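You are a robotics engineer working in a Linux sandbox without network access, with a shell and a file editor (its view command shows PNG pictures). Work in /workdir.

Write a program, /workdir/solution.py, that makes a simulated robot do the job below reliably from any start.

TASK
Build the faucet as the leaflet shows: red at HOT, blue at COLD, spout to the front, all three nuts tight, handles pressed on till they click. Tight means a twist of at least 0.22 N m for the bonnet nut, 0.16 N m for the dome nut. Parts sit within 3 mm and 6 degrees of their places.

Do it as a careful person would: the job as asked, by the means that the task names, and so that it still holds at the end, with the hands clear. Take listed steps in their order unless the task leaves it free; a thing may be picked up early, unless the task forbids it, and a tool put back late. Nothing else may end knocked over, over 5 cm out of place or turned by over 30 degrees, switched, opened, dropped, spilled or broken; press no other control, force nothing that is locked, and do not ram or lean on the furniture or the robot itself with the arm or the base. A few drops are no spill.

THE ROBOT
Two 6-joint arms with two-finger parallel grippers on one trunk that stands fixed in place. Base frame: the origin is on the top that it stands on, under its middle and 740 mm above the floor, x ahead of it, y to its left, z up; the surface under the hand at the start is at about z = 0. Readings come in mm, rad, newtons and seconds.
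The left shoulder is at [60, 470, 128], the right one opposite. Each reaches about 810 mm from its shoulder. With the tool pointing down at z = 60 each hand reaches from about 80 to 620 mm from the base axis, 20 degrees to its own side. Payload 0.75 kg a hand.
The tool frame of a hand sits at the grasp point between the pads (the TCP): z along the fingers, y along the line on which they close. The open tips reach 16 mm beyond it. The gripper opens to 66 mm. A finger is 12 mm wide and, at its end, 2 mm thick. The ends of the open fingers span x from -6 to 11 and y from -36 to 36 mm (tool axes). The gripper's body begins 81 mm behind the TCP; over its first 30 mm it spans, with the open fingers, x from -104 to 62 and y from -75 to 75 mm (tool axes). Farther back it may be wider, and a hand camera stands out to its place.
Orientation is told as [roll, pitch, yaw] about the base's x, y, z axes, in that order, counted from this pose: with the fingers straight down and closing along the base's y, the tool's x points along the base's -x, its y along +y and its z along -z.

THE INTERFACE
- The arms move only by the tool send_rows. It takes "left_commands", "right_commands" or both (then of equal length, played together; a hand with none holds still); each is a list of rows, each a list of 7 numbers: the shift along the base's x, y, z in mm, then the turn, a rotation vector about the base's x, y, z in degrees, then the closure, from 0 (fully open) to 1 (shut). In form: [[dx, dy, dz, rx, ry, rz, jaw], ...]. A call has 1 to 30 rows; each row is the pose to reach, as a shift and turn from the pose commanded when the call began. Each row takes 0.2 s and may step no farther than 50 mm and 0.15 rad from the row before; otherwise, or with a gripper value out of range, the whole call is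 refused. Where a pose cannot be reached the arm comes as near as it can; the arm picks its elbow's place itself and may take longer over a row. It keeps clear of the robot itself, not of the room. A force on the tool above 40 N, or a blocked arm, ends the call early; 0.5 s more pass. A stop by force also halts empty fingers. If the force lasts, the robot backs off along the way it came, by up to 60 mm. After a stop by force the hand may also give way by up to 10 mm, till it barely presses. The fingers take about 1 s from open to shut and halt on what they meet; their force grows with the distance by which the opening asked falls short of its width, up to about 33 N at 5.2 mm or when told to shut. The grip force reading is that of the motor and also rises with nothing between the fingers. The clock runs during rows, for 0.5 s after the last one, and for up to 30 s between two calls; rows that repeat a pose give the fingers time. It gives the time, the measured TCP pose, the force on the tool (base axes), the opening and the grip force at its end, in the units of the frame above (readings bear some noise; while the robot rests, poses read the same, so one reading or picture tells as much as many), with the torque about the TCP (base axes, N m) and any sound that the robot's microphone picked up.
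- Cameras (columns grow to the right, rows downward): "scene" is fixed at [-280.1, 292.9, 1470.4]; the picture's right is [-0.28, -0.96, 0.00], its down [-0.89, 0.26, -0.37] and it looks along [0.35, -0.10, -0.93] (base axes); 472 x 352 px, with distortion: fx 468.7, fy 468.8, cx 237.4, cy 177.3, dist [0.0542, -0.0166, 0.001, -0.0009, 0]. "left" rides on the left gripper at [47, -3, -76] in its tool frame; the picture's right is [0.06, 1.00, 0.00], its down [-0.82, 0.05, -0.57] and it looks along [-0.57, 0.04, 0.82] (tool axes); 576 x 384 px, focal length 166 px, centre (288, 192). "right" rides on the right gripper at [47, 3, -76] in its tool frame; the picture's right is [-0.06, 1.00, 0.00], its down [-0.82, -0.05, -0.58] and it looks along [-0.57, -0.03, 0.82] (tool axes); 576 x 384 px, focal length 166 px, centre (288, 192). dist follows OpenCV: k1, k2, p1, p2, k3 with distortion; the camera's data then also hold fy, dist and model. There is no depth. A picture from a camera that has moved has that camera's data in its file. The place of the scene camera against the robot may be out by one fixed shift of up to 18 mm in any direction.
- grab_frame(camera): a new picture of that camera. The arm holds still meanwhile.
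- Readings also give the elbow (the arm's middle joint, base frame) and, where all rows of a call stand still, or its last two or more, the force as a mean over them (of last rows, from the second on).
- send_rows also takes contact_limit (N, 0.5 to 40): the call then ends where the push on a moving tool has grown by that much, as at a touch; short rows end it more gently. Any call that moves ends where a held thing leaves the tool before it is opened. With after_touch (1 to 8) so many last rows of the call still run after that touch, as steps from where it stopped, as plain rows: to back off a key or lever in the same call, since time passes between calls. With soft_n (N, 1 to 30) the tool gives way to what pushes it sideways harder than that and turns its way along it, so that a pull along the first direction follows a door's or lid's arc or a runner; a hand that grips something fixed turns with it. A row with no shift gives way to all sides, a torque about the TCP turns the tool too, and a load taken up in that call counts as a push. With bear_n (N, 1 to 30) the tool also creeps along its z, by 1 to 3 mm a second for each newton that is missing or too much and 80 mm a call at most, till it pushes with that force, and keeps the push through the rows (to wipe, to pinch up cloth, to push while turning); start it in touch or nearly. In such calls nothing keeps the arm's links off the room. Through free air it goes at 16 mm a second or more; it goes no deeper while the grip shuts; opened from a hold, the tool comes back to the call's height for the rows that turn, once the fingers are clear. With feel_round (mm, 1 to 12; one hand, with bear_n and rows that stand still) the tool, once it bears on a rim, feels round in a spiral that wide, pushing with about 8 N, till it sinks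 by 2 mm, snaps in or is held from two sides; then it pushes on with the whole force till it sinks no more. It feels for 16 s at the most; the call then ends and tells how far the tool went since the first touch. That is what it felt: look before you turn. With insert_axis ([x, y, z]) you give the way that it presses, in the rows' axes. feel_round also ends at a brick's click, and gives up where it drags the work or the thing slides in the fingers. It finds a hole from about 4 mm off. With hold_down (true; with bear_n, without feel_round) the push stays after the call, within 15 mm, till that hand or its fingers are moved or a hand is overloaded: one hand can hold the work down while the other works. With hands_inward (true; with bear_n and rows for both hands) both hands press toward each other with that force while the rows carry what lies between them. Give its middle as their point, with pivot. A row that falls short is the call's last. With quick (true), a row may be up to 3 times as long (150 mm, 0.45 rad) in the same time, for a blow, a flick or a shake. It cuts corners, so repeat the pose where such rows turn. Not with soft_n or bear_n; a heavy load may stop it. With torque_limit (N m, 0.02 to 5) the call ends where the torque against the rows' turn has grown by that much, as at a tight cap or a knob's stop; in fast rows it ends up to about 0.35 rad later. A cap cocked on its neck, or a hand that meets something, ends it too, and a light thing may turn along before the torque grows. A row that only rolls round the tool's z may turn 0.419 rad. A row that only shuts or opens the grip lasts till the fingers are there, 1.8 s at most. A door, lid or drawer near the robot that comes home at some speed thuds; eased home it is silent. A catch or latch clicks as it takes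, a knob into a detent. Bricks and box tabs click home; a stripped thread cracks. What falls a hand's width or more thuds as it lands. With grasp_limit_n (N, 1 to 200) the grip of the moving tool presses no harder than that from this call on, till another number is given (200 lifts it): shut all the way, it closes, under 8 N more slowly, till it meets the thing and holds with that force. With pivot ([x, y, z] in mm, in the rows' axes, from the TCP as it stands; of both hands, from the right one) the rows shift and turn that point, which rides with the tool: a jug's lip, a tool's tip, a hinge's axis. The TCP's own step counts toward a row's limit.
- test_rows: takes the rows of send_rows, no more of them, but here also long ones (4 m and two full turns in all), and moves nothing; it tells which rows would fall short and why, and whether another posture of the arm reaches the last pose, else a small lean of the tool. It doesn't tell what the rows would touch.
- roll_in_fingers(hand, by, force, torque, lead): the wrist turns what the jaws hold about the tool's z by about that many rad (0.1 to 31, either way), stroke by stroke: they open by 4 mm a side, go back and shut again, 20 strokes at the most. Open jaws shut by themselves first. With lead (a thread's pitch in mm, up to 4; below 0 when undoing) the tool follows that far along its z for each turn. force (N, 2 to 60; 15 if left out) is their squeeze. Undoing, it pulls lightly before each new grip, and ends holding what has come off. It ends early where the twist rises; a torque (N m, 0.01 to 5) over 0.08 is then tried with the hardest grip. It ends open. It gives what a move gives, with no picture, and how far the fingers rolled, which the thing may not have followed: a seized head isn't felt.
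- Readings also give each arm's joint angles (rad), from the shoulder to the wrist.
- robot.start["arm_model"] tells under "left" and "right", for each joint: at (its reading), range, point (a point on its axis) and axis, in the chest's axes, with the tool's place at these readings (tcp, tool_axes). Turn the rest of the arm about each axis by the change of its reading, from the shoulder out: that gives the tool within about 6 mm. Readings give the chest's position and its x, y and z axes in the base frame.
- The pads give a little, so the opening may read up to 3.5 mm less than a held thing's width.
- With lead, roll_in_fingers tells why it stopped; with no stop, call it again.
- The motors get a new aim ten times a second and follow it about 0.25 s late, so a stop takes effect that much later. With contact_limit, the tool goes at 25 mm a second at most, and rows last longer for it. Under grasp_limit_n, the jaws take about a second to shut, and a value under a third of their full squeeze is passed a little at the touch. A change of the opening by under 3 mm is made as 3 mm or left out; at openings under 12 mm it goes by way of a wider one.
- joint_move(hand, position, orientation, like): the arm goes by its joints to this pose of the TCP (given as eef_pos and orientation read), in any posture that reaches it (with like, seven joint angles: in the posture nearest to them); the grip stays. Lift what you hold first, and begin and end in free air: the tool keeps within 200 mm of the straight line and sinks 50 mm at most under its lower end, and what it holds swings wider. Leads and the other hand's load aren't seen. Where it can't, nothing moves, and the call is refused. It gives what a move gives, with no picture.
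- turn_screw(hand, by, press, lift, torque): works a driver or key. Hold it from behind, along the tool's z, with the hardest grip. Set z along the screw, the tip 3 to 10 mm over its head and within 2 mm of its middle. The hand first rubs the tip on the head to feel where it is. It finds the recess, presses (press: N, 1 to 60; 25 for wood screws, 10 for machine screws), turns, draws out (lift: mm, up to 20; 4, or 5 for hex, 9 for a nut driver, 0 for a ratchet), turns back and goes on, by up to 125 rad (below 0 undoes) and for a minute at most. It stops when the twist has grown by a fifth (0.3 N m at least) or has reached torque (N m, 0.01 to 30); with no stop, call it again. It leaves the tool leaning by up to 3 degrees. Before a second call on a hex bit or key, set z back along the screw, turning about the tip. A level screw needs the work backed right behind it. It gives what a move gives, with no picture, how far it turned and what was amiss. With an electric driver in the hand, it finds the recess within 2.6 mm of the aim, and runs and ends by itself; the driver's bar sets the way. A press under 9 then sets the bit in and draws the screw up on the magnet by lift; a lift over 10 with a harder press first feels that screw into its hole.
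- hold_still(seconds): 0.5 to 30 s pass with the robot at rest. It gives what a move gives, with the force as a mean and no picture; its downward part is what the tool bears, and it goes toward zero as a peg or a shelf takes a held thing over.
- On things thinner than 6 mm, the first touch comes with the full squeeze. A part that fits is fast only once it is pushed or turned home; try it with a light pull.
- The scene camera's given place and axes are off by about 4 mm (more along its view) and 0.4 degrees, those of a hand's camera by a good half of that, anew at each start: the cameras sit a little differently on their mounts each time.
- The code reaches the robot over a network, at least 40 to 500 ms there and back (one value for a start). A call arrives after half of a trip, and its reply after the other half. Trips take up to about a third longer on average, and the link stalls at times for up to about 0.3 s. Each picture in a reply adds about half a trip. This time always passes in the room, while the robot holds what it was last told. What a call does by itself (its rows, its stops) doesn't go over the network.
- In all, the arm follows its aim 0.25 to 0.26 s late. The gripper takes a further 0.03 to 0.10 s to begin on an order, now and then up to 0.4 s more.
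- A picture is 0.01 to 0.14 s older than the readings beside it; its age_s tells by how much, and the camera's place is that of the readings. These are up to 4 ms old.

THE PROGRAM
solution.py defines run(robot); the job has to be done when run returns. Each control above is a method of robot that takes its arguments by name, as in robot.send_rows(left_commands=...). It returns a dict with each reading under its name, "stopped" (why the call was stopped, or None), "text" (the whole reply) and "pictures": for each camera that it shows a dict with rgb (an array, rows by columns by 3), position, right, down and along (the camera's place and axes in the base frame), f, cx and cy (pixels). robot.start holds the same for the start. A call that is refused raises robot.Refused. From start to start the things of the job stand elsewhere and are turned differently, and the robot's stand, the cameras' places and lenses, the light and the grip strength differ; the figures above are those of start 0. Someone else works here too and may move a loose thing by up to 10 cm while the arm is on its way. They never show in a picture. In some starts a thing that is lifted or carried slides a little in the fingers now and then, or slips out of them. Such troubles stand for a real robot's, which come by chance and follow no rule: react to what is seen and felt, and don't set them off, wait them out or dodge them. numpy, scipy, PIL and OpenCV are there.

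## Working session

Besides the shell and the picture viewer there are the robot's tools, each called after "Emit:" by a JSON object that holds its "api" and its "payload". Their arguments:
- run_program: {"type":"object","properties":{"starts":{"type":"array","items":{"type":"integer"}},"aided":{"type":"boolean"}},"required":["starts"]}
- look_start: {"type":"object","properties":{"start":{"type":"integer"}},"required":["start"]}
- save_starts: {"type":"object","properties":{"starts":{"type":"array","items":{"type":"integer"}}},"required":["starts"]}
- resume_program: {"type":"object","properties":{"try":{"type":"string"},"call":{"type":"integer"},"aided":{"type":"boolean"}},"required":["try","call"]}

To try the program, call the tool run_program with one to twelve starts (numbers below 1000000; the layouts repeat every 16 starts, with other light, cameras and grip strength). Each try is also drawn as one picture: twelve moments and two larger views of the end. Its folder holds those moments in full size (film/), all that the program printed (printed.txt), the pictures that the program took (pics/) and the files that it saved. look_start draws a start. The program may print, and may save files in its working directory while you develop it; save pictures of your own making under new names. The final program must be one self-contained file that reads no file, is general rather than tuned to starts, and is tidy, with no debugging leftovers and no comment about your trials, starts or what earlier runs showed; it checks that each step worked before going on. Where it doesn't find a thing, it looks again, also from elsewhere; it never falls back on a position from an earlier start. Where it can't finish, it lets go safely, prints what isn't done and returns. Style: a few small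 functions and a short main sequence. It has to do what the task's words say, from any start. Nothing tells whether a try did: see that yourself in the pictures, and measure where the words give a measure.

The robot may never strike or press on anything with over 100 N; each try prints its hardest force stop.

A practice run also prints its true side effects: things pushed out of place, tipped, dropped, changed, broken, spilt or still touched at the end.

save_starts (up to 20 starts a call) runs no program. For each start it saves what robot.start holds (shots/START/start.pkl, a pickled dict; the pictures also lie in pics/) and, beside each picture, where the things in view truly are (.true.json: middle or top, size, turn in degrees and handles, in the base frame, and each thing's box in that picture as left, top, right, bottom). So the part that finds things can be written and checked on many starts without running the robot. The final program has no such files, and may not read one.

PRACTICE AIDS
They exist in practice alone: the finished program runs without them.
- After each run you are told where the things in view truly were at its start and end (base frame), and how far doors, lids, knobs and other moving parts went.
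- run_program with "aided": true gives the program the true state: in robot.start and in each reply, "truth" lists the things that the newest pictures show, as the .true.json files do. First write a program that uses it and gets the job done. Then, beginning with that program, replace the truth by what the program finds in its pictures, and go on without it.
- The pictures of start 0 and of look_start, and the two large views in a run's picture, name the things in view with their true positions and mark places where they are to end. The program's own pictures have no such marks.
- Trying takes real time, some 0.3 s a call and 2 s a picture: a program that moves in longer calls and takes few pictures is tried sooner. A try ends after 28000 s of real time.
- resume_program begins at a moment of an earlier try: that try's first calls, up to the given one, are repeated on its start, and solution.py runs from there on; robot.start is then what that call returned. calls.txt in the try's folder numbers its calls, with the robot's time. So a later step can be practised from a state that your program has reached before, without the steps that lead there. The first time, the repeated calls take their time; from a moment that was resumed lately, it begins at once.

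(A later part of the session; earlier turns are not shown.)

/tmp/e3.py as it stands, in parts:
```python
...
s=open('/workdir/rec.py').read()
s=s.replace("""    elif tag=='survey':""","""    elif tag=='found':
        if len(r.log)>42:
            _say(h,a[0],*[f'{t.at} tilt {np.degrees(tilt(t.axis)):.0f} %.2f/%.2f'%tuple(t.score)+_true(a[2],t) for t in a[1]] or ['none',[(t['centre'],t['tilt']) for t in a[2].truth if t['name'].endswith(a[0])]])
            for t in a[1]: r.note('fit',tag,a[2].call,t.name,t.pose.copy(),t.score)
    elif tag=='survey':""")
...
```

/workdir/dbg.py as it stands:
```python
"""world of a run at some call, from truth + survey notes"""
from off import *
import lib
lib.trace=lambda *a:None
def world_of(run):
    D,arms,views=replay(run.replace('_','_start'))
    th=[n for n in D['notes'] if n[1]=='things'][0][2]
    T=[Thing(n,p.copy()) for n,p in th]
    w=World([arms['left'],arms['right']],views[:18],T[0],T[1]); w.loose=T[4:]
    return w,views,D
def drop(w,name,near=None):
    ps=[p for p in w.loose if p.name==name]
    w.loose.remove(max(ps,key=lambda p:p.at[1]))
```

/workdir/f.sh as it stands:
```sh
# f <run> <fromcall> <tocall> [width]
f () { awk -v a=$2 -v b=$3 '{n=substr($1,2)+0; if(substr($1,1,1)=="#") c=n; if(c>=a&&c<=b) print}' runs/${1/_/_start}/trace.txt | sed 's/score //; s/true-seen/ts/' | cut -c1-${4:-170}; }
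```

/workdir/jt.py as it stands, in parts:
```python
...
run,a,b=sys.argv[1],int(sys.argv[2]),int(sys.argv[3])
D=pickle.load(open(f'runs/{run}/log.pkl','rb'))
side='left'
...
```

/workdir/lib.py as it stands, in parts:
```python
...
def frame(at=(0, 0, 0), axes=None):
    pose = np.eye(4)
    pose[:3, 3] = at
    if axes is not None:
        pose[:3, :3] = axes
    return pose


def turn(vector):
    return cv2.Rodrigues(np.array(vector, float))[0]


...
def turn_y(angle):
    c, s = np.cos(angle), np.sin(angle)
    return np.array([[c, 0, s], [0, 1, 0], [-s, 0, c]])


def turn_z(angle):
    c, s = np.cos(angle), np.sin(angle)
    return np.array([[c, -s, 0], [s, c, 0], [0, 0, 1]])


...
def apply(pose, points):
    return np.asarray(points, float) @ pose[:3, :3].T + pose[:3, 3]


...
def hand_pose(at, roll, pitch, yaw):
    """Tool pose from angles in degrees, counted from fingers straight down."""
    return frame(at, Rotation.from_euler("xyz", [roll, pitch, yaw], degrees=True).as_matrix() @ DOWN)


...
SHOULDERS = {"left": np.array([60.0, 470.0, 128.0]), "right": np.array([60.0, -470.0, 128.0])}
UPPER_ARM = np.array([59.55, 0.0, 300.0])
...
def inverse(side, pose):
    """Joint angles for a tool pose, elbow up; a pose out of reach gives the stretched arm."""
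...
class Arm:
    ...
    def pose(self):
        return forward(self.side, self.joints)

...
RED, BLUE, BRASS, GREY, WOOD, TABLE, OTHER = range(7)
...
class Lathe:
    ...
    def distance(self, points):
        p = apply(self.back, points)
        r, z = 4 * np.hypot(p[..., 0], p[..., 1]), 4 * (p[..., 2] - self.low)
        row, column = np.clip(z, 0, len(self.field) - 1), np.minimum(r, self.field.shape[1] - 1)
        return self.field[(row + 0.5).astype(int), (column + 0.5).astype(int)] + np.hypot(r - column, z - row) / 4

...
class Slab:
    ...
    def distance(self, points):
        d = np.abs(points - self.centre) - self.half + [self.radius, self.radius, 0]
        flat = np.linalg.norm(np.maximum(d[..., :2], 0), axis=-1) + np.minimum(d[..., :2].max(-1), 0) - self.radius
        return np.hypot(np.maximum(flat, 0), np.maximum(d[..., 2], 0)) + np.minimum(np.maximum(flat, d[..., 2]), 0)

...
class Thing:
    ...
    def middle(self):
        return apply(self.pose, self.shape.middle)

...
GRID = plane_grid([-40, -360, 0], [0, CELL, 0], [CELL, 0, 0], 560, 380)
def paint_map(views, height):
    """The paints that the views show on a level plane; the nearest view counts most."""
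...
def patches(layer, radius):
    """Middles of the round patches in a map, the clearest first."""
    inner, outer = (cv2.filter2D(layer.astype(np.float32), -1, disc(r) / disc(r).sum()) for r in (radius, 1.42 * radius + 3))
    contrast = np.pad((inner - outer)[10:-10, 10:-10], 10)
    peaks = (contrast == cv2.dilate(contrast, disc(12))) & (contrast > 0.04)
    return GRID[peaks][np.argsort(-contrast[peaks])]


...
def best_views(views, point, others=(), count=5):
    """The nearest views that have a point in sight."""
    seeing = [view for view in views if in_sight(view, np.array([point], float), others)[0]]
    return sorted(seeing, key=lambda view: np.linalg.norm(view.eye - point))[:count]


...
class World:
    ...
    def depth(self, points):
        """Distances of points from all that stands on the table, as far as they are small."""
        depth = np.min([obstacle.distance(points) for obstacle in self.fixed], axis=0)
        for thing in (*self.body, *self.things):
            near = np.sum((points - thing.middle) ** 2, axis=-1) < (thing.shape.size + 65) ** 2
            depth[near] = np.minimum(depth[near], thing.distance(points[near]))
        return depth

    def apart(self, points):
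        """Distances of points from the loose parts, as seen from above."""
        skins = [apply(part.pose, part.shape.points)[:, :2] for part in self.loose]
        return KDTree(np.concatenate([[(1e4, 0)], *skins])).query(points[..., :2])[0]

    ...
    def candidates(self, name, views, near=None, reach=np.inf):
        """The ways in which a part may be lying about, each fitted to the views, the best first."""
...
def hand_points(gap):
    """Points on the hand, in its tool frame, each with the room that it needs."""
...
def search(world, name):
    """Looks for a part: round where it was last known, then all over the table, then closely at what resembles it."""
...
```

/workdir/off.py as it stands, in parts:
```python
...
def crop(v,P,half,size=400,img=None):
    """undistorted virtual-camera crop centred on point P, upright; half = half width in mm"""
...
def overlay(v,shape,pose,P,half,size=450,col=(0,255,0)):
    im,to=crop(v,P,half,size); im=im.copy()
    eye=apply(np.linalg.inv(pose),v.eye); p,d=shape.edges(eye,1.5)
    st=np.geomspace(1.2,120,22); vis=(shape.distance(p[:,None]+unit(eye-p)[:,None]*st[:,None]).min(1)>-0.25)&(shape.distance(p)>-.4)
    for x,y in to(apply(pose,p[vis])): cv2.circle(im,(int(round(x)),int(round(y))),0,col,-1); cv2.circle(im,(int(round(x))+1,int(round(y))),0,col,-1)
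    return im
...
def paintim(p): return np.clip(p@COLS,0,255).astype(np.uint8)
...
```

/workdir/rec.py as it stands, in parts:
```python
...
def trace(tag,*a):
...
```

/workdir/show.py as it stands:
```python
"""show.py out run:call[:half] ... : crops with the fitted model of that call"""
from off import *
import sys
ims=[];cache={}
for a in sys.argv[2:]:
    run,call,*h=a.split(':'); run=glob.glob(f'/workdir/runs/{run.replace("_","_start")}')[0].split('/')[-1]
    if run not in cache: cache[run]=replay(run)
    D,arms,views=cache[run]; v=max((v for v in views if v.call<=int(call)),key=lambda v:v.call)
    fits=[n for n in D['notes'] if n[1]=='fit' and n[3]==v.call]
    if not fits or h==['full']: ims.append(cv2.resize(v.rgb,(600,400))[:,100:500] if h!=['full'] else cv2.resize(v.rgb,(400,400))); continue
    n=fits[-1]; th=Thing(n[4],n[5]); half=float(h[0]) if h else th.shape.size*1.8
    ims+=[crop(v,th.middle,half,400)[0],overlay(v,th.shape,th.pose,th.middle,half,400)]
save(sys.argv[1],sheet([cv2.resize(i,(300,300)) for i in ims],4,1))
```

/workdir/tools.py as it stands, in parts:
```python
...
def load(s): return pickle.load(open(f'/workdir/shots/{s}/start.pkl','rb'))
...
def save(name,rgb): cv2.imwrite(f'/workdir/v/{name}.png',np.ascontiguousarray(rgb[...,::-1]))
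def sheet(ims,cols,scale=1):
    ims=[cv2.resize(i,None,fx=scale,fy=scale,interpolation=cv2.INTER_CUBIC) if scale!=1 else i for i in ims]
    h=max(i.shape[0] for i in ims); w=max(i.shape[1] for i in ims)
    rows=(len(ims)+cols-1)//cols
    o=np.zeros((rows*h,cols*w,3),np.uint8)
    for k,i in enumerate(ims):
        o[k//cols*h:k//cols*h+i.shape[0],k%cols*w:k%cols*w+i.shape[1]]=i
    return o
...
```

```bash
cd /workdir && cat > /tmp/sp.py <<'EOF'
import re,glob,sys,numpy as np
np.set_printoptions(precision=1,suppress=True,linewidth=200)
def vec(s): return np.array(s.split(),float)
for f in sorted(sum((glob.glob(f'runs/{p}*/trace.txt') for p in sys.argv[1:]),[])):
    L=open(f).read().split('\n'); last=None; out=[]
    for i,l in enumerate(L):
        m=re.match(r'#(\d+) held: spout \[(.*?)\] tilt (\S+) yaw (\S+) .* hand \[(.*?)\]',l)
        if m and i+1<len(L) and 'offset' in L[i+1]:
            off=vec(re.search(r'\[(.*?)\]',L[i+1])[1]); y=np.radians(float(m[4])); u=np.array([np.cos(y),np.sin(y)])
            cur=(off[:2]@u, off[:2]@[-u[1],u[0]], off[2]+70, float(m[3]), m[1])
            if 'lower' in L[i-2] or 'rock' in L[i-2]: out.append('#%s rad %+.1f tan %+.1f -> z %.0f tilt %.0f'%(last[4],*last[:2],*cur[2:4]))
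            last=cur
    print(f.split('/')[1],' | '.join(out))
EOF
./py /tmp/sp.py 019 020 021 023; ./py show.py t1 023_74:393:45 023_74:401:45 023_74:407:45 023_74:495:45 023_74:503:full 023_74:415:full 023_74:507:full 023_74:532:full
```

```text
021_start48 
021_start51 #411 rad +0.1 tan +0.3 -> z 97 tilt 1
021_start53 #402 rad -0.6 tan -0.2 -> z 98 tilt 2
021_start54 #566 rad -0.8 tan -1.8 -> z 96 tilt 1
021_start55 #402 rad -0.1 tan +0.0 -> z 95 tilt 1
021_start56 
021_start57 #400 rad -0.7 tan +0.2 -> z 102 tilt 8
021_start58 #419 rad +0.5 tan +0.0 -> z 98 tilt 3
021_start59 #377 rad +0.6 tan +0.5 -> z 95 tilt 1
021_start61 #392 rad +0.3 tan +0.6 -> z 96 tilt 2
021_start62 #459 rad -1.0 tan -0.0 -> z 94 tilt 1
021_start63 #423 rad -0.3 tan -0.1 -> z 96 tilt 1
023_start48 #528 rad -0.9 tan +0.4 -> z 92 tilt 0
023_start56 #386 rad +0.4 tan -0.1 -> z 94 tilt 1
023_start64 #426 rad -1.5 tan -0.3 -> z 95 tilt 3
023_start66 #387 rad +0.6 tan -0.3 -> z 94 tilt 1
023_start68 #409 rad -0.6 tan +0.0 -> z 95 tilt 4
023_start70 #512 rad +2.0 tan -1.5 -> z 97 tilt 1
023_start71 #397 rad -0.1 tan +0.2 -> z 94 tilt 1
023_start73 
023_start74 #393 rad -0.8 tan +0.1 -> z 114 tilt 15
023_start75 #378 rad +0.5 tan -0.2 -> z 95 tilt 1
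023_start78 #462 rad -0.3 tan -0.5 -> z 97 tilt 3
023_start79 #425 rad +0.6 tan +0.2 -> z 95 tilt 0
```

View /workdir/v/t1.png

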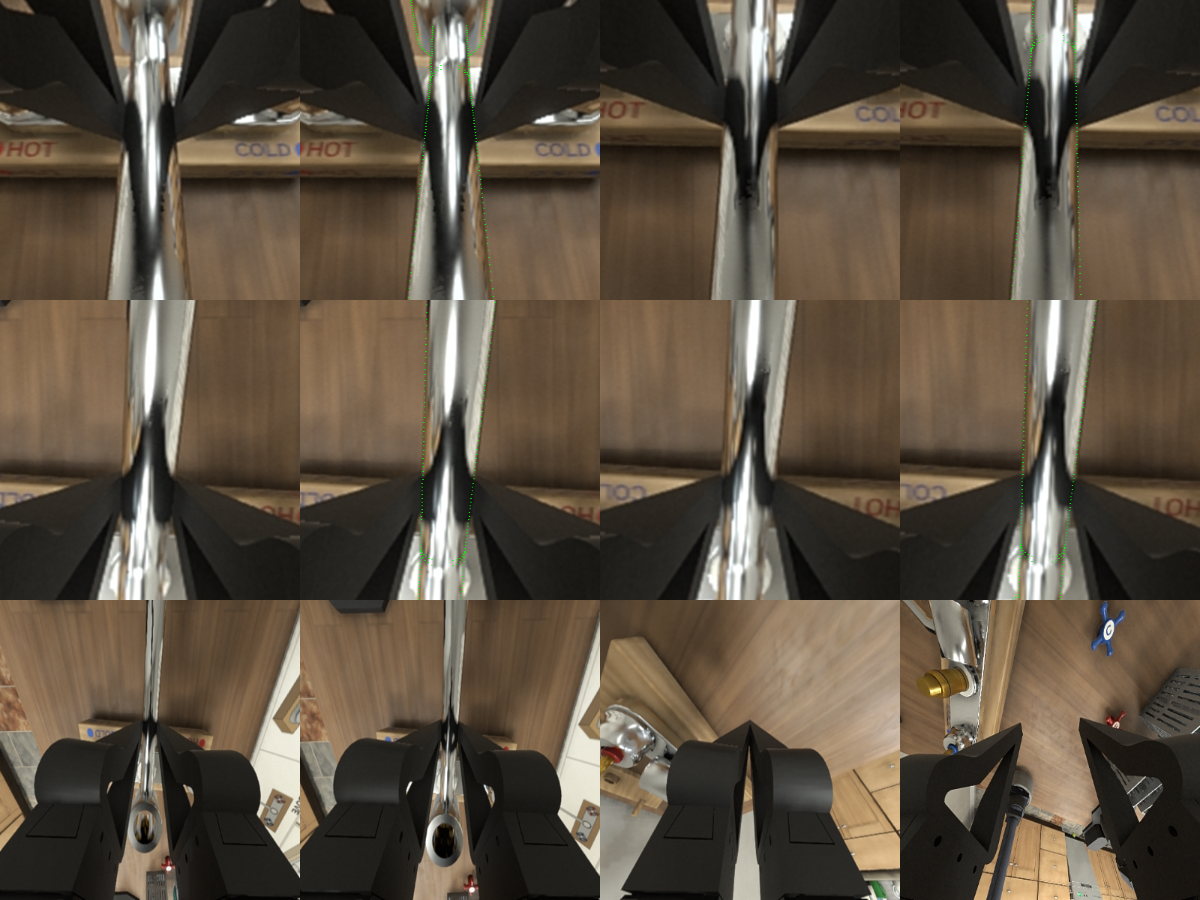

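```bash
cd /workdir && . ./f.sh; grep -n "mishap\|!!" runs/023_start{48,64,78,70,71}/trace.txt | grep -v "heard: snap" | cut -c1-200; n=$(grep "move: spout" runs/023_start48/trace.txt | head -1 | cut -d' ' -f1 | tr -d '#'); f 023_48 $n 535 150 | grep -v lower
```

```text
runs/023_start48/trace.txt:89:#185  !! stopped in row 11 (left hand): the torque grew by the amount asked; the commanded pose is now the measured one
runs/023_start48/trace.txt:140:#283  !! stopped in row 10 (left hand): the torque grew by the amount asked; the commanded pose is now the measured one
runs/023_start48/trace.txt:199:#353  !! the left upper arm leant on something, up to 6 N
runs/023_start48/trace.txt:243:#435 mishap: spout the base is no longer where it was
runs/023_start48/trace.txt:268:#497 mishap: spout the base is no longer where it was
runs/023_start48/trace.txt:327:#594 mishap: dome nut it is no longer where it was
runs/023_start48/trace.txt:371:#700  !! stopped in row 15 (left hand): the torque grew by the amount asked; the commanded pose is now the measured one
runs/023_start64/trace.txt:89:#165  !! stopped in row 15 (left hand): the torque grew by the amount asked; the commanded pose is now the measured one
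runs/023_start64/trace.txt:141:#275  !! stopped in row 13 (left hand): the torque grew by the amount asked; the commanded pose is now the measured one
runs/023_start64/trace.txt:341:#617  !! stopped in row 7 (left hand): the torque grew by the amount asked; the commanded pose is now the measured one
runs/023_start78/trace.txt:39:#106 mishap: cold cartridge the fingers do not hold it
runs/023_start78/trace.txt:99:#210  !! stopped in row 11 (left hand): the torque grew by the amount asked; the commanded pose is now the measured one
runs/023_start78/trace.txt:112:#223  !! stopped in row 5 (left hand): the torque grew by the amount asked; the commanded pose is now the measured one
runs/023_start78/trace.txt:162:#324  !! stopped in row 12 (left hand): the torque grew by the amount asked; the commanded pose is now the measured one
runs/023_start78/trace.txt:345:#627  !! stopped in row 9 (left hand): the torque grew by the amount asked; the commanded pose is now the measured one
runs/023_start78/trace.txt:358:#644 mishap: hot handle it is no longer where it was
runs/023_start70/trace.txt:119:#205  !! stopped in row 13 (left hand): the torque grew by the amount asked; the commanded pose is now the measured one
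runs/023_start70/trace.txt:139:#244 mishap: bonnet nut it is no longer where it was
runs/023_start70/trace.txt:183:#335  !! stopped in row 12 (left hand): the torque grew by the amount asked; the commanded pose is now the measured one
runs/023_start70/trace.txt:407:#688  !! stopped in row 18 (left hand): the torque grew by the amount asked; the commanded pose is now the measured one
runs/023_start71/trace.txt:84:#168  !! stopped in row 14 (left hand): the torque grew by the amount asked; the commanded pose is now the measured one
runs/023_start71/trace.txt:132:#251  !! stopped in row 15 (left hand): the torque grew by the amount asked; the commanded pose is now the measured one
runs/023_start71/trace.txt:136:#255  !! stopped in row 3 (left hand): the torque grew by the amount asked; the commanded pose is now the measured one
runs/023_start71/trace.txt:265:#430 mishap: dome nut it is no longer where it was
runs/023_start71/trace.txt:313:#547  !! stopped in row 8 (left hand): the torque grew by the amount asked; the commanded pose is now the measured one
#388 base: base [118.2 206.3   0.7] tilt 0 yaw 89.4 0.76/0.92 ts [ -1.2  -1.3 -20.2] foot 0 tilt 0 yaw 90
#388 inspect: bearing ring [118.1 206.   68.4] tilt 0 yaw -0.6 0.84/0.87 ts [-1.1 -1.  -2.4] foot 66 tilt 0 yaw -69

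#388 move: spout left cost 11.5 at [361.5 608.6  27.3] to [327.4 152.6  20.8] tilts 23 23 cpu 112
#390 loose: spout [438.2 583.1  15.7] tilt 86 yaw -175.9 0.77/0.95 ts [-6.3  0.5  0.5] foot -9 tilt 90 yaw -175
#392 loose: spout [438.3 582.6  16.4] tilt 88 yaw -176.2 0.76/0.96 ts [-6.7  0.5  0.8] foot -9 tilt 90 yaw -175
#397 shut: [364.6 610.1  28.1] miss [1.  0.3 1. ] F [-3.  -0.4  0.2] Tz -0.03 q6 0.35 gap 16.8
#399 held: spout [438.3 582.3  68.7] tilt 86 yaw -176.7 0.72/1.00 hand [-79.3  -2.4   8.7] ts [-7.   2.9 -1. ] foot 38 tilt 93 yaw 140
#402 held: spout [326.7 155.   61.9] tilt 86 yaw -40.1 0.72/0.98 hand [-81.1  -3.    8.7] ts [ 1.1 -2.8 -3.9] foot 23 tilt 93 yaw -72
#406 set down: [365.8  80.1  28.6] miss [1.9 0.  1.6] F [ 1.7 -0.1  6.3] Tz -0.16 q6 -2.70 gap 16.8

#409 move: spout left cost 17.7 at [356.3  77.4  29.4] to [118.2 206.3  70.7] tilts 52 38 cpu 130
#413 loose: spout [334.  148.3  19.4] tilt 87 yaw -44.5 0.77/0.97 ts [ 3.1  3.9 -3.6] foot -9 tilt 90 yaw -42
#415 loose: spout [334.2 148.6  20. ] tilt 89 yaw -44.6 0.75/0.96 ts [ 3.2  3.7 -3.1] foot -9 tilt 90 yaw -42
#420 shut: [354.2  72.5  28.2] miss [-0.3  1.2 -0.6] F [-1.1  0.7 -0.3] Tz 0.07 q6 2.53 gap 16.8
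#422 held: spout [337.8 150.1  73.6] tilt 92 yaw -44.5 0.64/1.00 hand [-78.1  -1.7  11.7] ts [ 2.4  4.  -2.7] foot 37 tilt 95 yaw -95
#424 base: base [117.9 207.6   0.6] tilt 0 yaw 89.1 0.41/0.47 ts [ -0.9  -2.6 -20.1] foot 0 tilt 0 yaw 90
#426 held: spout [116.5 208.  173.8] tilt 2 yaw -1.9 0.77/1.00 hand [-78.3  -1.7  10.6] ts [-1.7 -2.6 -2.9] foot 159 tilt 4 yaw 87
#428 held: spout [333.8 150.5  61.7] tilt 91 yaw -43.8 0.68/0.99 hand [-80.3  -2.4  10.7] ts [ 0.2  0.2 -1.5] foot 31 tilt 92 yaw -74
#432 set down: [349.7  70.3  24.8] miss [-0.3  0.9 -0.5] F [-0.5  0.8  1.2] Tz 0.19 q6 2.53 gap 16.8
#435 mishap: spout the base is no longer where it was

#441 move: spout left cost 5.8 at [361.5  74.9  27.3] to [266.5  47.8  19.5] tilts 1 1 cpu 163
#443 loose: spout [334.4 150.3  18.4] tilt 89 yaw -44.1 0.63/0.96 ts [-0.   0.6 -2.1] foot -9 tilt 90 yaw -43
#445 loose: spout [334.3 150.4  17.6] tilt 90 yaw -44.0 0.61/0.95 ts [-0.   0.5 -1.5] foot -9 tilt 90 yaw -43
#450 shut: [361.3  75.7  25.3] miss [-1.1 -0.3 -0.2] F [ 3.6 -4.2 -0.1] Tz -0.01 q6 0.27 gap 16.8
#452 held: spout [333.5 150.   61.7] tilt 88 yaw -43.5 0.64/0.99 hand [79.1  1.6 10.4] ts [0.9 0.6 3. ] foot 39 tilt 90 yaw -46
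#454 held: spout [266.9  46.4  59. ] tilt 92 yaw 90.6 0.67/0.99 hand [79.3  2.1 11. ] ts [0.9 1.3 3.2] foot 39 tilt 90 yaw 87
#458 set down: [299.7 120.8  30.3] miss [0.2 1.1 0.9] F [ 0.5 -0.5  1.4] Tz 0.03 q6 -2.17 gap 16.8

#461 move: spout left cost 18.8 at [303.3 119.8  29. ] to [118.1 206.6  70.9] tilts 29 63 cpu 178
#464 loose: spout [264.4  51.3  19.3] tilt 92 yaw 87.7 0.78/0.93 ts [-0.1  2.7 -2.2] foot -9 tilt 90 yaw 90
#466 loose: spout [263.8  51.2  17.1] tilt 90 yaw 87.5 0.77/0.95 ts [ 0.2  3.  -1.5] foot -9 tilt 90 yaw 90
#471 shut: [304.6 119.4  27.4] miss [ 0.2 -0.3 -0.3] F [-3.4  3.7  2.6] Tz 0.06 q6 1.19 gap 16.8
#473 held: spout [260.7  52.9  66.7] tilt 90 yaw 87.3 0.74/1.00 hand [-79.6  -2.1  10.9] ts [ 0.9  2.4 -1.2] foot 39 tilt 91 yaw 78
#476 base: base [118.2 206.1   0.9] tilt 0 yaw 89.1 0.57/0.58 ts [ -1.2  -1.1 -20.4] foot 0 tilt 0 yaw 90
#476 held: spout [120.3 210.9 143. ] tilt 1 yaw -1.7 0.73/0.99 hand [-77.9  -2.5   9. ] ts [-0.7 -2.6 -0.8] foot 137 tilt 2 yaw 88
#476 offset: [ 2.1  4.8 72.1]
#481 base: base [117.5 206.6   0.6] tilt 0 yaw 88.9 0.49/0.50 ts [ -0.5  -1.6 -20.1] foot 0 tilt 0 yaw 90
#481 held: spout [119.5 207.2 121. ] tilt 1 yaw -1.1 0.74/0.98 hand [-76.6  -3.1   8. ] ts [-2.3 -2.6 -2.1] foot 117 tilt 2 yaw 88
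#481 offset: [ 2.   0.6 50.4]
#485 base: base [118.3 207.    0.2] tilt 0 yaw 89.0 0.48/0.66 ts [ -1.3  -2.  -19.7] foot 0 tilt 0 yaw 90
#487 held: spout [115.  203.5 153.3] tilt 0 yaw -0.1 0.72/0.99 hand [-79.7  -1.9   9.1] ts [ 1.2 -3.6 -0.7] foot 151 tilt 1 yaw 88
#489 held: spout [430.8  97.7  65.2] tilt 90 yaw -138.1 0.70/1.00 hand [-78.4  -2.8   8.2] ts [ 0.3  1.1 -2.6] foot 36 tilt 92 yaw -178
#494 set down: [358.5  86.4  29. ] miss [-1.3  0.4 -1. ] F [-2.2  3.3  1.6] Tz -0.09 q6 -0.66 gap 16.8
#497 mishap: spout the base is no longer where it was

#504 move: spout left cost 22.2 at [354.3  83.   30.2] to [117.8 206.6  70.8] tilts 38 54 cpu 210
#507 loose: spout [434.1  98.6  18.4] tilt 91 yaw -139.0 0.76/0.99 ts [ 0.4 -0.4 -3.4] foot -9 tilt 90 yaw -137
#509 loose: spout [434.1  98.7  18.5] tilt 91 yaw -138.7 0.75/0.98 ts [ 0.3  0.1 -2. ] foot -9 tilt 90 yaw -137
#515 shut: [352.3  79.8  27.6] miss [-1.   0.5 -0.8] F [ 0.8 -1.1  2.3] Tz -0.06 q6 -2.32 gap 16.8
#517 held: spout [436.4  99.9  62.5] tilt 90 yaw -138.0 0.70/1.00 hand [-73.   -2.8  45. ] ts [-3.4  0.9  0.8] foot 34 tilt 90 yaw -132
#520 base: base [116.7 206.3   0.5] tilt 0 yaw 89.3 0.62/0.53 ts [  0.3  -1.3 -20. ] foot 0 tilt 0 yaw 90
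#520 held: spout [120.  205.3 141.4] tilt 1 yaw 1.0 0.71/0.97 hand [-72.7  -1.2  45.2] ts [ 1.5 -1.6  0.8] foot 139 tilt 0 yaw 90
#520 offset: [ 3.4 -1.  70.9]
#528 base: base [116.5 206.2   0.2] tilt 0 yaw 89.4 0.56/0.53 ts [  0.5  -1.2 -19.7] foot 0 tilt 0 yaw 90
#528 held: spout [115.6 206.6 119.1] tilt 0 yaw -0.8 0.70/0.97 hand [-73.  -1.  45.] ts [ 2.2 -1.4  1.5] foot 117 tilt 1 yaw 89
#528 offset: [-0.9  0.4 48.9]
```

```bash
cd /workdir && cat > moved.py <<'EOF'
"""moved.py run name: when did a thing move (from truth of pictures)"""
import pickle,sys,numpy as np,glob
for run in sys.argv[2:]:
  for d in sorted(glob.glob('runs/'+run.replace('_','_start'))):
    D=pickle.load(open(d+'/log.pkl','rb')); last={}; out=[]
    for i,(n,kw,r) in enumerate(D['log']):
        for t in r.get('truth') or []:
            if sys.argv[1] in t['name']:
                c=np.array(t['centre']); key=min(last,key=lambda k:np.linalg.norm(last[k][0]-c),default=None)
                if key is None or ('cup' in t['name'] and np.linalg.norm(last[key][0]-c)>60): last[len(last)]=(c,i); continue
                if np.linalg.norm(last[key][0]-c)>2.5: out.append(f"#{last[key][1]+1}-{i+1} {(c-last[key][0])[:2]}")
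                last[key]=(c,i)
    print(d,*out)
EOF
./py moved.py board '023_*'; ./py moved.py 'faucet base' '023_*';  ./py moved.py cup '023_*' | grep '#'
```

```text
runs/023_start48
runs/023_start56
runs/023_start64 #357-358 [ 1. -2.] #359-384 [ 12. -35.]
runs/023_start66
runs/023_start68
runs/023_start70
runs/023_start71
runs/023_start73
runs/023_start74
runs/023_start75
runs/023_start78
runs/023_start79
runs/023_start48
runs/023_start56
runs/023_start64
runs/023_start66
runs/023_start68
runs/023_start70 #421-422 [-21.  15.]
runs/023_start71
runs/023_start73
runs/023_start74
runs/023_start75
runs/023_start78
runs/023_start79
runs/023_start78 #237-238 [ 2. -2.]
```

```bash
cd /workdir && . ./f.sh; f 023_64 345 392 170; echo; f 023_78 92 110 170;  f 023_78 228 245 170; echo; f 023_48 345 360 170; ./py show.py t1 023_48:424:full 023_48:481:full 023_48:485:full 023_48:520:full 023_64:357:full 023_64:359:full 023_78:237:full 023_78:238:full; cat /tmp/l.py
```

```text
#349 base: base [118.9 204.    0.7] tilt 0 yaw 89.5 0.73/0.78 ts [ -0.9  -0.  -20.2] foot 0 tilt 0 yaw 90
#349 inspect: bell cover [119.6 305.8  61.6] tilt 1 yaw -0.5 0.77/0.98 ts [-2.4 -1.1 -1.6] foot 60 tilt 0 yaw 59

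#349 move: bearing ring left cost 4.5 at [233.6 489.8  34.1] to [118.9 204.   66.7] tilts 0 0 cpu 94
#351 loose: bearing ring [233.6 489.5  20.3] tilt 0 yaw 0.0 0.92/0.94 ts [-3.6  0.5 -0.3] foot 20 tilt 0 yaw -102
#353 loose: bearing ring [233.6 489.5  20. ] tilt 0 yaw 0.0 0.91/0.92 ts [-3.5  0.5 -0. ] foot 20 tilt 0 yaw -102
#357 shut: [232.6 489.8  33.3] miss [-1.   0.2 -0.8] F [0.3 0.3 4.8] Tz 0.00 q6 -0.41 gap 38.1
#359 held: bearing ring [235.6 490.   54. ] tilt 0 yaw 0.2 0.90/0.93 hand [-2.   0.  15.7] ts [-4.6  0.1  3. ] foot 55 tilt 4 yaw -102
#361 base: base [119.  204.6   0.9] tilt 0 yaw 89.7 0.68/0.75 ts [ -1.   -0.6 -20.4] foot 0 tilt 0 yaw 90
#361 held: bearing ring [118.7 202.4 142.4] tilt 1 yaw 29.3 0.84/0.97 hand [-1.7  0.1 15. ] ts [-1.7 -1.4  0.6] foot 142 tilt 4 yaw -73
#361 offset: [-0.3 -2.3 75.5]
#367 base: base [119.3 204.7   1.1] tilt 0 yaw 89.6 0.75/0.82 ts [ -1.3  -0.7 -20.6] foot 0 tilt 0 yaw 90
#367 held: bearing ring [118.6 204.6 119.7] tilt 0 yaw 29.8 0.88/0.96 hand [-1.6  0.1 14.9] ts [-1.6 -1.6  0.3] foot 119 tilt 4 yaw -72
#367 offset: [-0.6 -0.2 52.6]
#368 lower: [118.9 203.8 132.2] miss [0.4 0.5 1.3] F [-0.7  0.2  3.4] Tz -0.02 q6 -2.39 gap 37.8
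#369 lower: [118.7 204.  128.3] miss [0.1 0.7 0.3] F [ 0.3 -1.4  2.4] Tz 0.00 q6 -2.39 gap 37.8
#370 lower: [119.  204.  125.9] miss [0.5 0.7 0.9] F [-0.2 -0.2  2.8] Tz -0.02 q6 -2.39 gap 37.8
#371 lower: [118.8 203.9 122.6] miss [0.3 0.6 0.6] F [ 0.2 -0.3  2.4] Tz -0.02 q6 -2.39 gap 37.8
#372 lower: [119.  203.3 116.5] miss [0.5 0.  0.2] F [-0.1 -0.2  1.9] Tz -0.03 q6 -2.39 gap 37.8
#373 lower: [118.4 203.9 110.7] miss [-0.2  0.6  0.1] F [0.6 0.2 2.5] Tz -0.01 q6 -2.40 gap 37.8
#374 lower: [118.5 203.8 104.8] miss [-0.   0.5 -0. ] F [ 0.3 -0.6  2.1] Tz 0.00 q6 -2.40 gap 37.8
#375 lower: [118.4 203.7 100.6] miss [-0.1  0.4  1.5] F [ 0.2 -0.8  3.3] Tz -0.04 q6 -2.40 gap 37.8
#376 lower: [118.6 203.2  93.9] miss [ 0.1 -0.1  0.5] F [0.1 0.3 3.4] Tz -0.01 q6 -2.40 gap 37.8
#377 lower: [118.6 203.4  88.3] miss [0.  0.1 0.6] F [0.1 1.1 1.8] Tz 0.01 q6 -2.40 gap 37.8
#378 base: base [119.2 205.    1. ] tilt 0 yaw 89.6 0.74/0.90 ts [ -1.2  -1.  -20.5] foot 0 tilt 0 yaw 90
#378 held: bearing ring [119.4 204.9  73.8] tilt 0 yaw 29.6 0.90/0.98 hand [-1.4  0.1 14.4] ts [-1.3 -1.9  0.2] foot 72 tilt 4 yaw -72
#378 offset: [ 0.1 -0.   6.7]
#383 base: base [119.4 204.5   1.4] tilt 0 yaw 89.7 0.75/0.92 ts [ -1.4  -0.5 -20.9] foot 0 tilt 0 yaw 90
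#383 inspect: bearing ring [119.3 204.4  67. ] tilt 0 yaw -0.3 0.82/0.90 ts [-1.3 -0.4 -1. ] foot 66 tilt 0 yaw -72

#383 move: spout left cost 8.5 at [366.8 609.4  24.5] to [336.1  49.1  18.9] tilts 11 11 cpu 113
#385 loose: spout [436.3 582.8  16.9] tilt 84 yaw -175.8 0.72/0.98 ts [-4.4  1.1 -1.1] foot -9 tilt 90 yaw -175
#387 loose: spout [435.8 582.   18. ] tilt 89 yaw -176.3 0.73/0.99 ts [-4.3  0.8 -1. ] foot -9 tilt 90 yaw -175

#92 move: cold cartridge left cost 12.0 at [400.6 163.8  24.5] to [260.6 279.1  58.5] tilts 31 45 cpu 151
#95 loose: cold cartridge [409.5 139.3   7.6] tilt 76 yaw 90.0 0.50/0.72 ts [ 0.2 -1.  -3.5] foot -12 tilt 104 yaw -6
#97 loose: cold cartridge [409.5 140.2   9.2] tilt 80 yaw 88.0 0.53/0.73 ts [ 0.2 -2.2 -3.7] foot -12 tilt 104 yaw -6
#103 shut: [406.  173.6  24. ] miss [0.5 0.3 0.1] F [-4.2  2.9  2.5] Tz -0.07 q6 -1.50 gap 0.0
#106 mishap: cold cartridge the fingers do not hold it
#110 found: cold cartridge [402.9 128.9  13.6] tilt 103 0.65/0.78 ts [-0.  -0.3  0.9] foot -12 tilt 104 yaw -32

#110 move: cold cartridge left cost 17.3 at [410.3 162.6  20.3] to [260.6 279.1  58.5] tilts 43 60 cpu 195
#234 base: base [269.9 178.9  -1.1] tilt 0 yaw 95.5 0.72/0.87 ts [  0.1   1.1 -18.4] foot 0 tilt 0 yaw 95
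#234 inspect: bonnet nut [279.6  77.7  64.3] tilt 0 yaw 5.5 0.81/0.81 ts [-0.6  1.4  1.7] foot 66 tilt 0 yaw 47

#234 move: bonnet nut right cost 7.4 at [ 220.9 -205.    21.1] to [160.   0.  -0.] tilts 0 0 cpu 211
#237 loose: bonnet nut [ 220.9 -204.9   -0.3] tilt 0 yaw 0.0 0.84/0.92 ts [-0.9 -1.1  0.3] foot 0 tilt 0 yaw 40
#239 loose: bonnet nut [ 220.7 -204.9   -0. ] tilt 0 yaw 0.0 0.87/0.91 ts [-0.6 -1.1  0. ] foot 0 tilt 0 yaw 40
#243 shut: [ 221.5 -205.6   20.9] miss [ 0.8 -0.7 -0.1] F [1.4 1.  6.6] Tz 0.02 q6 1.81 gap 32.9
#245 held: bonnet nut [ 219.8 -203.4   36.8] tilt 0 yaw 0.2 0.80/0.93 hand [ 0.4 -0.  20.6] ts [-0.7 -1.6  0.2] foot 37 tilt 0 yaw 40

#345 lower: [118.6 309.5  90.8] miss [-0.3  0.2  0.3] F [0.6 0.  2.1] Tz 0.03 q6 0.11 gap 42.0
#346 lower: [118.9 309.6  86.3] miss [0.  0.3 0.8] F [0.6 0.3 4.5] Tz 0.02 q6 0.12 gap 42.0
#347 base: base [117.7 207.    0.6] tilt 0 yaw 89.2 0.67/0.82 ts [ -0.7  -2.  -20.1] foot 0 tilt 0 yaw 90
#347 held: bell cover [118.7 309.   59.9] tilt 0 yaw -90.3 0.79/0.92 hand [-1.   0.1 26.1] ts [-1.8 -1.   0.1] foot 60 tilt 0 yaw 60
#347 offset: [-0.3  0.3 -0.6]
#352 base: base [117.8 206.1   0. ] tilt 0 yaw 89.2 0.73/0.78 ts [ -0.8  -1.1 -19.5] foot 0 tilt 0 yaw 90
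#352 inspect: bell cover [119.  307.9  59. ] tilt 1 yaw -0.8 0.78/0.97 ts [-2.  -0.1  1. ] foot 60 tilt 0 yaw 60

#352 move: bearing ring left cost 4.5 at [233.4 489.9  34. ] to [117.8 206.1  66. ] tilts 0 0 cpu 93
#353  !! the left upper arm leant on something, up to 6 N
#354 loose: bearing ring [233.3 489.7  20. ] tilt 0 yaw 0.0 0.92/0.96 ts [-3.3  0.3  0. ] foot 20 tilt 0 yaw -102
#356 loose: bearing ring [233.  489.3  20.1] tilt 0 yaw 0.0 0.91/0.92 ts [-3.   0.7 -0.1] foot 20 tilt 0 yaw -102
#360 shut: [232.  488.5  34.7] miss [-1.1 -0.8  0.6] F [-0.9  1.1 10.4] Tz -0.02 q6 -0.41 gap 37.8
import pickle,sys,numpy as np
np.set_printoptions(precision=1,suppress=True,linewidth=220)
run=sys.argv[1].replace('_','_start'); a,b=int(sys.argv[2]),int(sys.argv[3])
D=pickle.load(open(f'/workdir/runs/{run}/log.pkl','rb'))
for i,(n,kw,r) in enumerate(D['log'],1):
    if a<=i<=b and n=='send_rows':
        side='left' if 'left_commands' in kw else 'right'
        rows=np.array(kw[side+'_commands'])
        print(i,side,len(rows),'last',rows[-1],'t %.1f'%r['t'],'pos',np.array(r[side+'_eef_pos']),'ori',np.degrees(r[side+'_orientation']),'F',np.array(r[side+'_contact_force']),'gap',r[side+'_finger_gap'],'q',np.round(r[side+'_joint angles'],2).tolist(),r['stopped'] or '',[k for k in r if not k.startswith(('left','right','chest')) and k not in('t','stopped','text','pictures','truth')])
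```

View /workdir/v/t1.png

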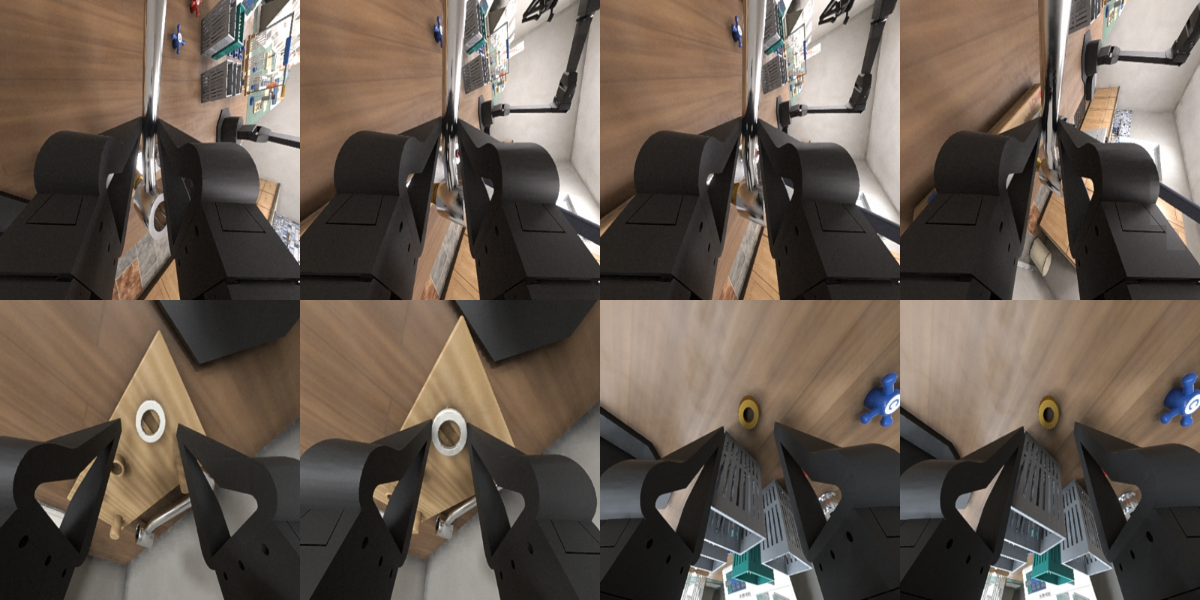

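```bash
cd /workdir && ./py /tmp/l.py 023_64 358 385 | cut -c1-230 | sed -n '1,3p;20,30p'; ./py /tmp/l.py 023_48 348 353 | cut -c1-230; ./py /tmp/l.py 023_78 235 238 | cut -c1-230; cat > /tmp/d3.py <<'EOF'
from dbg import *
w,views,D=world_of('023_64')
for v in views:
    if 355<v.call<390: print(v.call,[(t['centre'],t['yaw']) for t in v.truth if 'board' in t['name']],[(t['centre'],t['yaw']) for t in v.truth if 'spout' in t['name']])
print(w.board.at, w.fixed[0].normals,w.fixed[0].levels)
w,views,D=world_of('023_48'); print(w.fixed[0].normals,w.fixed[0].levels)
for i in (351,353): print(D['log'][i-1][2].get('left_elbow'))
a=w.arms[0]
kw=D['log'][352][1]['left_commands']; r0=D['log'][350][2]
p0=hand_pose(r0['left_eef_pos'],*np.degrees(r0['left_orientation']))
for r in kw:
    p=frame(p0[:3,3]+r[:3],turn(np.radians(r[3:6]))@p0[:3,:3]); q=inverse('left',p)
    e=SHOULDERS['left']+turn_z(q[0])@turn_y(q[1])@UPPER_ARM
    print(p[:3,3],e,w.fixed[0].distance(e).round(),q.round(2).tolist())
w,views,D=world_of('023_78')
v=[v for v in views if v.call==237][0]; print([(t['name'],t['centre'],t['size']) for t in v.truth if 'cup' in t['name']])
P=apply(v.tool,hand_points(58)[:,:3]); d=w.fixed[2].distance(P)-hand_points(58)[:,3]; k=np.argsort(d)[:5]; print(P[k],d[k],hand_points(58)[k]); print(v.tool)
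save('t1',np.rot90((w.fixed[2].field<0).astype(np.uint8)[...,None]*np.array([255,255,255],np.uint8),2).copy())
F=GRID[w.fixed[2].field<0]; F=F[(F[:,1]<-150)&(F[:,0]>150)&(F[:,0]<330)]
print([(x,F[F[:,0]==x][:,1].max()) for x in np.unique(F[:,0])[::6]])
EOF
./py /tmp/d3.py
```

```text
358 left 6 last [ 4.7 -1.5 41.4 -0.1 -1.3 -0.8  1. ] t 735.9 pos [230.1 485.3  70.2] ori [-1.5  1.4 34.5] F [ 1.5  0.8 -6.1] gap 38.1 q [-0.13, -0.48, 0.0, 2.58, 0.04, 1.05, 0.45]  []
360 left 29 last [-120.3 -285.    86.3    2.2    3.2   29.     1. ] t 743.2 pos [115.3 204.8 158.1] ori [ 2.1  0.3 63.1] F [-0.6  3.3 -2.5] gap 37.8 q [1.34, -0.25, 0.0, 2.07, 0.03, 1.34, 2.44]  []
362 left 2 last [ -0.1   2.8 -12.1  -0.3   0.3   0.1   1. ] t 744.9 pos [113.8 204.9 149.2] ori [ 2.2  0.7 63.2] F [ 0.2 -0.4  2.1] gap 37.8 q [1.34, -0.24, 0.0, 2.1, 0.04, 1.3, 2.43]  []
381 left 6 last [-0.4 -0.8 54.  -0.6  0.  -0.4  0. ] t 769.0 pos [117. 207. 140.] ori [ 2.   0.6 63.3] F [ 0.9 -1.4 -3.4] gap 62.7 q [1.33, -0.24, 0.0, 2.13, 0.04, 1.27, 2.42]  []
382 left 5 last [-36.1 -33.9  15.1   0.3   0.4 -15.3   0. ] t 770.7 pos [ 81.9 173.6 159.5] ori [ 1.9  1.2 48.6] F [-0.4  4.5 -1.7] gap 65.8 q [1.47, -0.17, 0.0, 1.99, 0.04, 1.33, 2.31]  []
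384 left 23 last [277.9 432.6 -87.8   7.6   2.5 -60.8   0.4] t 793.2 pos [358.8 600.4  75.3] ori [  8.9   1.8 -12.4] F [ 0.  -0.8  1.6] gap 39.8 q [-0.32, -0.0, 0.0, 2.12, -0.18, 0.98, -0.44]  []
348 left 2 last [ 0.3 -1.   4.2 -0.9 -0.1  0.1  1. ] t 723.1 pos [114.3 311.5  87.3] ori [ -3.    0.3 -71.1] F [ 1.3 -2.1 -2.5] gap 42.0 q [1.18, -0.53, 0.0, 2.55, 0.06, 1.13, -0.09]  []
349 left 2 last [0. 0. 0. 0. 0. 0. 0.] t 725.1 pos [114.2 311.5  87.6] ori [ -3.    0.2 -71.1] F [ 1.  -2.8 -1.4] gap 65.8 q [1.18, -0.54, 0.0, 2.55, 0.06, 1.13, -0.09]  []
350 left 6 last [ 0.8 -0.  53.6 -0.8 -0.1 -0.1  0. ] t 727.1 pos [114.4 312.8 138.8] ori [ -3.4  -0.3 -71.2] F [ 0.1 -1.2 -3.5] gap 65.8 q [1.17, -0.62, 0.0, 2.42, 0.06, 1.34, -0.09]  []
351 left 5 last [ -2.2  50.4   9.4   0.6  -1.1 -15.3   0. ] t 729.0 pos [111.6 360.1 152.9] ori [ -2.4  -1.  -86.1] F [ 0.9 -3.2  0.3] gap 65.8 q [1.06, -0.82, 0.0, 2.47, 0.04, 1.49, -0.45]  []
353 left 22 last [116.8 126.8 -68.7   2.    2.3 121.2   0. ] t 735.9 pos [229.4 486.3  84.7] ori [-1.4  1.7 34.5] F [-0.1 -1.   2.5] gap 63.0 q [-0.14, -0.51, 0.0, 2.55, 0.04, 1.12, 0.45]  ['the left upper arm leant on something, 
235 left 15 last [ 92.4 344.8 109.5   1.8   1.7  30.9   0. ] t 571.0 pos [335.1 444.4 272.7] ori [ 2.8 -0.8  1.3] F [ 5.6 -0.8  3.3] gap 66.1 q [0.13, -0.27, 0.0, 1.71, -0.05, 1.7, 0.14]  []
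236 right 15 last [-127.1  227.1 -204.     0.9    0.2  -44.4    0.1] t 574.7 pos [ 222.1 -206.    74.2] ori [ -0.4  -1.  -44.4] F [-0.2  0.7  4.2] gap 58.0 q [1.03, -0.02, 0.0, 2.13, -0.02, 1.04, 1.81]  []
238 right 4 last [  0.5  -0.3 -28.    0.2   0.2  -0.1   0.1] t 576.4 pos [ 221.5 -206.5   46.1] ori [ -0.2  -0.8 -44.3] F [0.2 0.5 2.7] gap 58.0 q [1.03, 0.04, 0.0, 2.18, -0.02, 0.93, 1.81]  []
359 [([326.0, 504.0, 47.0], -102.0)] [([338.0, 621.0, 16.0], -175.0)]
361 [] [([338.0, 621.0, 16.0], -175.0)]
367 [] [([338.0, 621.0, 16.0], -175.0)]
378 [] [([338.0, 621.0, 16.0], -175.0)]
383 [] [([338.0, 621.0, 16.0], -175.0)]
385 [([338.0, 469.0, 25.0], -94.0)] [([338.0, 621.0, 16.0], -175.0)]
387 [([338.0, 469.0, 25.0], -94.0)] [([338.0, 621.0, 16.0], -175.0)]
[328.9 503.7   0. ] [[-0. -1.  0.]] [-687.9]
[[-0. -1.  0.]] [-688.3]
[-27.0, 624.1, 377.0]
[-34.0, 457.0, 419.3]
[120.7 359.5 147. ] [-31.3 611.3 383.5] 78.0 [-1.0, -0.78, 2.47, -0.05, 1.47, 0.4]
[128.9 361.  144. ] [-37.5 602.7 385.7] 86.0 [-0.94, -0.76, 2.48, -0.05, 1.45, 0.35]
[137.1 363.3 140.9] [-43.1 594.  387.9] 95.0 [-0.88, -0.75, 2.48, -0.05, 1.43, 0.31]
[145.3 366.1 137.8] [-48. 585. 390.] 104.0 [-0.82, -0.74, 2.49, -0.05, 1.41, 0.26]
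[153.3 369.6 134.7] [-52.1 575.9 392.1] 113.0 [-0.76, -0.72, 2.49, -0.05, 1.39, 0.22]
[161.2 373.8 131.5] [-55.5 566.7 394.2] 123.0 [-0.7, -0.71, 2.49, -0.05, 1.38, 0.17]
[168.9 378.6 128.3] [-58.2 557.4 396.2] 132.0 [-0.64, -0.7, 2.5, -0.04, 1.36, 0.13]
[176.3 384.  125. ] [-60.2 548.1 398.2] 141.0 [-0.58, -0.68, 2.5, -0.04, 1.34, 0.09]
[183.4 390.  121.8] [-61.5 539.  400.1] 150.0 [-0.52, -0.67, 2.51, -0.04, 1.32, 0.04]
[190.1 396.6 118.4] [-62.1 529.9 402. ] 160.0 [-0.46, -0.66, 2.51, -0.04, 1.3, -0.0]
[196.4 403.7 115.1] [-62.  521.  403.8] 168.0 [-0.4, -0.64, 2.52, -0.04, 1.28, -0.05]
[202.3 411.4 111.8] [-61.3 512.4 405.5] 177.0 [-0.34, -0.63, 2.52, -0.04, 1.26, -0.09]
[207.6 419.6 108.4] [-60.  504.  407.3] 185.0 [-0.28, -0.62, 2.52, -0.04, 1.25, -0.14]
[212.5 428.2 105. ] [-58.1 495.9 409. ] 193.0 [-0.22, -0.6, 2.53, -0.04, 1.23, -0.18]
[216.7 437.2 101.6] [-55.6 488.1 410.6] 201.0 [-0.16, -0.59, 2.53, -0.04, 1.21, -0.23]
[220.4 446.6  98.1] [-52.6 480.8 412.2] 208.0 [-0.1, -0.57, 2.54, -0.04, 1.19, -0.27]
[223.4 456.3  94.7] [-49.1 473.8 413.7] 215.0 [-0.04, -0.56, 2.54, -0.04, 1.17, -0.32]
[225.8 466.3  91.2] [-45.2 467.4 415.2] 222.0 [0.03, -0.55, 2.55, -0.04, 1.15, -0.36]
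[227.5 476.5  87.7] [-40.9 461.4 416.6] 228.0 [0.09, -0.53, 2.55, -0.04, 1.14, -0.4]
[228.4 486.9  84.2] [-36.2 455.9 418. ] 233.0 [0.15, -0.52, 2.55, -0.04, 1.12, -0.45]
[228.4 486.9  84.2] [-36.2 455.9 418. ] 233.0 [0.15, -0.52, 2.55, -0.04, 1.12, -0.45]
[228.4 486.9  84.2] [-36.2 455.9 418. ] 233.0 [0.15, -0.52, 2.55, -0.04, 1.12, -0.45]
[('cutlery cup', [249.0, -282.0, 50.0], [58.0, 90.0, 100.0]), ('cutlery cup', [249.0, -380.0, 50.0], [58.0, 90.0, 100.0]), ('cutlery cup', [389.0, -282.0, 50.0], [58.0, 90.0, 100.0]), ('small-parts cup', [389.0, -380.0, 50.0], [58.0, 90.0, 100.0])]
[[ 203.7 -260.1  118.7]
 [ 217.9 -245.9  118.6]
 [ 202.6 -256.2  108.7]
 [ 201.5 -252.3   98.6]
 [ 216.2 -242.6  108.6]] [ 8.9 13.6 13.9 17.4 18.7] [[-28.  -53.  -45.    5.1]
 [-28.  -33.  -45.    5.1]
 [-24.4 -51.  -35.    4.5]
 [-20.8 -49.  -25.    3.8]
 [-24.4 -31.8 -35.    4.5]]
[[  -0.7    0.7    0.   221.4]
 [   0.7    0.7   -0.  -203.1]
 [  -0.    -0.    -1.    73.3]
 [   0.     0.     0.     1. ]]
[(np.float64(208.0), np.float64(-282.0)), (np.float64(220.0), np.float64(-266.0)), (np.float64(232.0), np.float64(-260.0)), (np.float64(244.0), np.float64(-262.0)), (np.float64(256.0), np.float64(-262.0)), (np.float64(268.0), np.float64(-258.0)), (np.float64(280.0), np.float64(-260.0)), (np.float64(292.0), np.float64(-270.0))]
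```

```bash
cd /workdir && grep -l "leant" runs/0{19,2}*/trace.txt; grep -h "leant" runs/0{19,2}*/trace.txt | cut -c1-100; cat > /tmp/d4.py <<'EOF'
from dbg import *
for d in sorted(glob.glob('runs/02[013]*')+glob.glob('runs/019*')):
    try: D=pickle.load(open(d+'/log.pkl','rb'))
    except Exception: continue
    z=[(i+1,t['centre'][2]) for i,(n,kw,r) in enumerate(D['log']) for t in r.get('truth') or [] if 'board' in t['name'] and t['centre'][2]>26]
    e=max(r['left_elbow'][1] for n,kw,r in D['log'] if 'left_elbow' in r)
    if z or e>570: print(d,z,e)
w,views,D=world_of('023_73')
print(w.board.pose[:3],[ (t['centre'],t['yaw']) for t in views[0].truth if 'board' in t['name'] or 'ring' in t['name']])
c=w.candidates('bearing ring',views[:18]); print([(t.middle.round(),np.round(t.score,2)) for t in c[:6]])
p=np.array([[243,386,24.]]); print(w.depth(p),w.apart(p),w.fittings.distance(p))
m=paint_map(views[:18],25); print(patches(m[...,GREY],20)[:12,:2].tolist())
vs=best_views(views[:18],p[0],w.things,4)
save('t1',sheet([crop(v,p[0],60,300)[0] for v in vs]+[crop(v,p[0],60,300,paintim(v.paints/8192.))[0] for v in vs]+[overlay(v,w.fittings.shape,w.fittings.pose,w.board.at,170,300) for v in vs],4,1))
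EOF
./py /tmp/d4.py
```

```text
runs/023_start48/trace.txt
#353  !! the left upper arm leant on something, up to 6 N
runs/021_start48 [] 625.9
runs/023_start48 [] 624.1
runs/023_start64 [(358, 47.0), (359, 47.0)] 618.0
[[  1.   -0.    0.  330.5]
 [  0.    1.    0.  423.5]
 [  0.    0.    1.    0. ]] [([247.0, 386.0, 22.0], -88.0), ([336.0, 424.0, 25.0], -88.0)]
[(array([ 217., -276.,    2.]), array([0.5, 0.9])), (array([241., 387.,  22.]), array([0.9, 0.5])), (array([ 355., -273.,    2.]), array([0.4, 1. ])), (array([379., 149.,  62.]), array([0.6, 0.7])), (array([240., 386.,  14.]), array([0.8, 0.4])), (array([ 417., -283.,    2.]), array([0.3, 0.9]))]
[12.] [79.] [64.8]
[[128.0, 86.0], [240.0, 126.0], [572.0, -78.0], [144.0, 474.0], [696.0, -322.0], [274.0, -266.0], [148.0, 498.0], [210.0, -266.0], [0.0, -40.0], [34.0, 366.0], [52.0, 358.0], [-2.0, 42.0]]grep: runs/019*/trace.txt: No such file or directory
grep: runs/019*/trace.txt: No such file or directory
```

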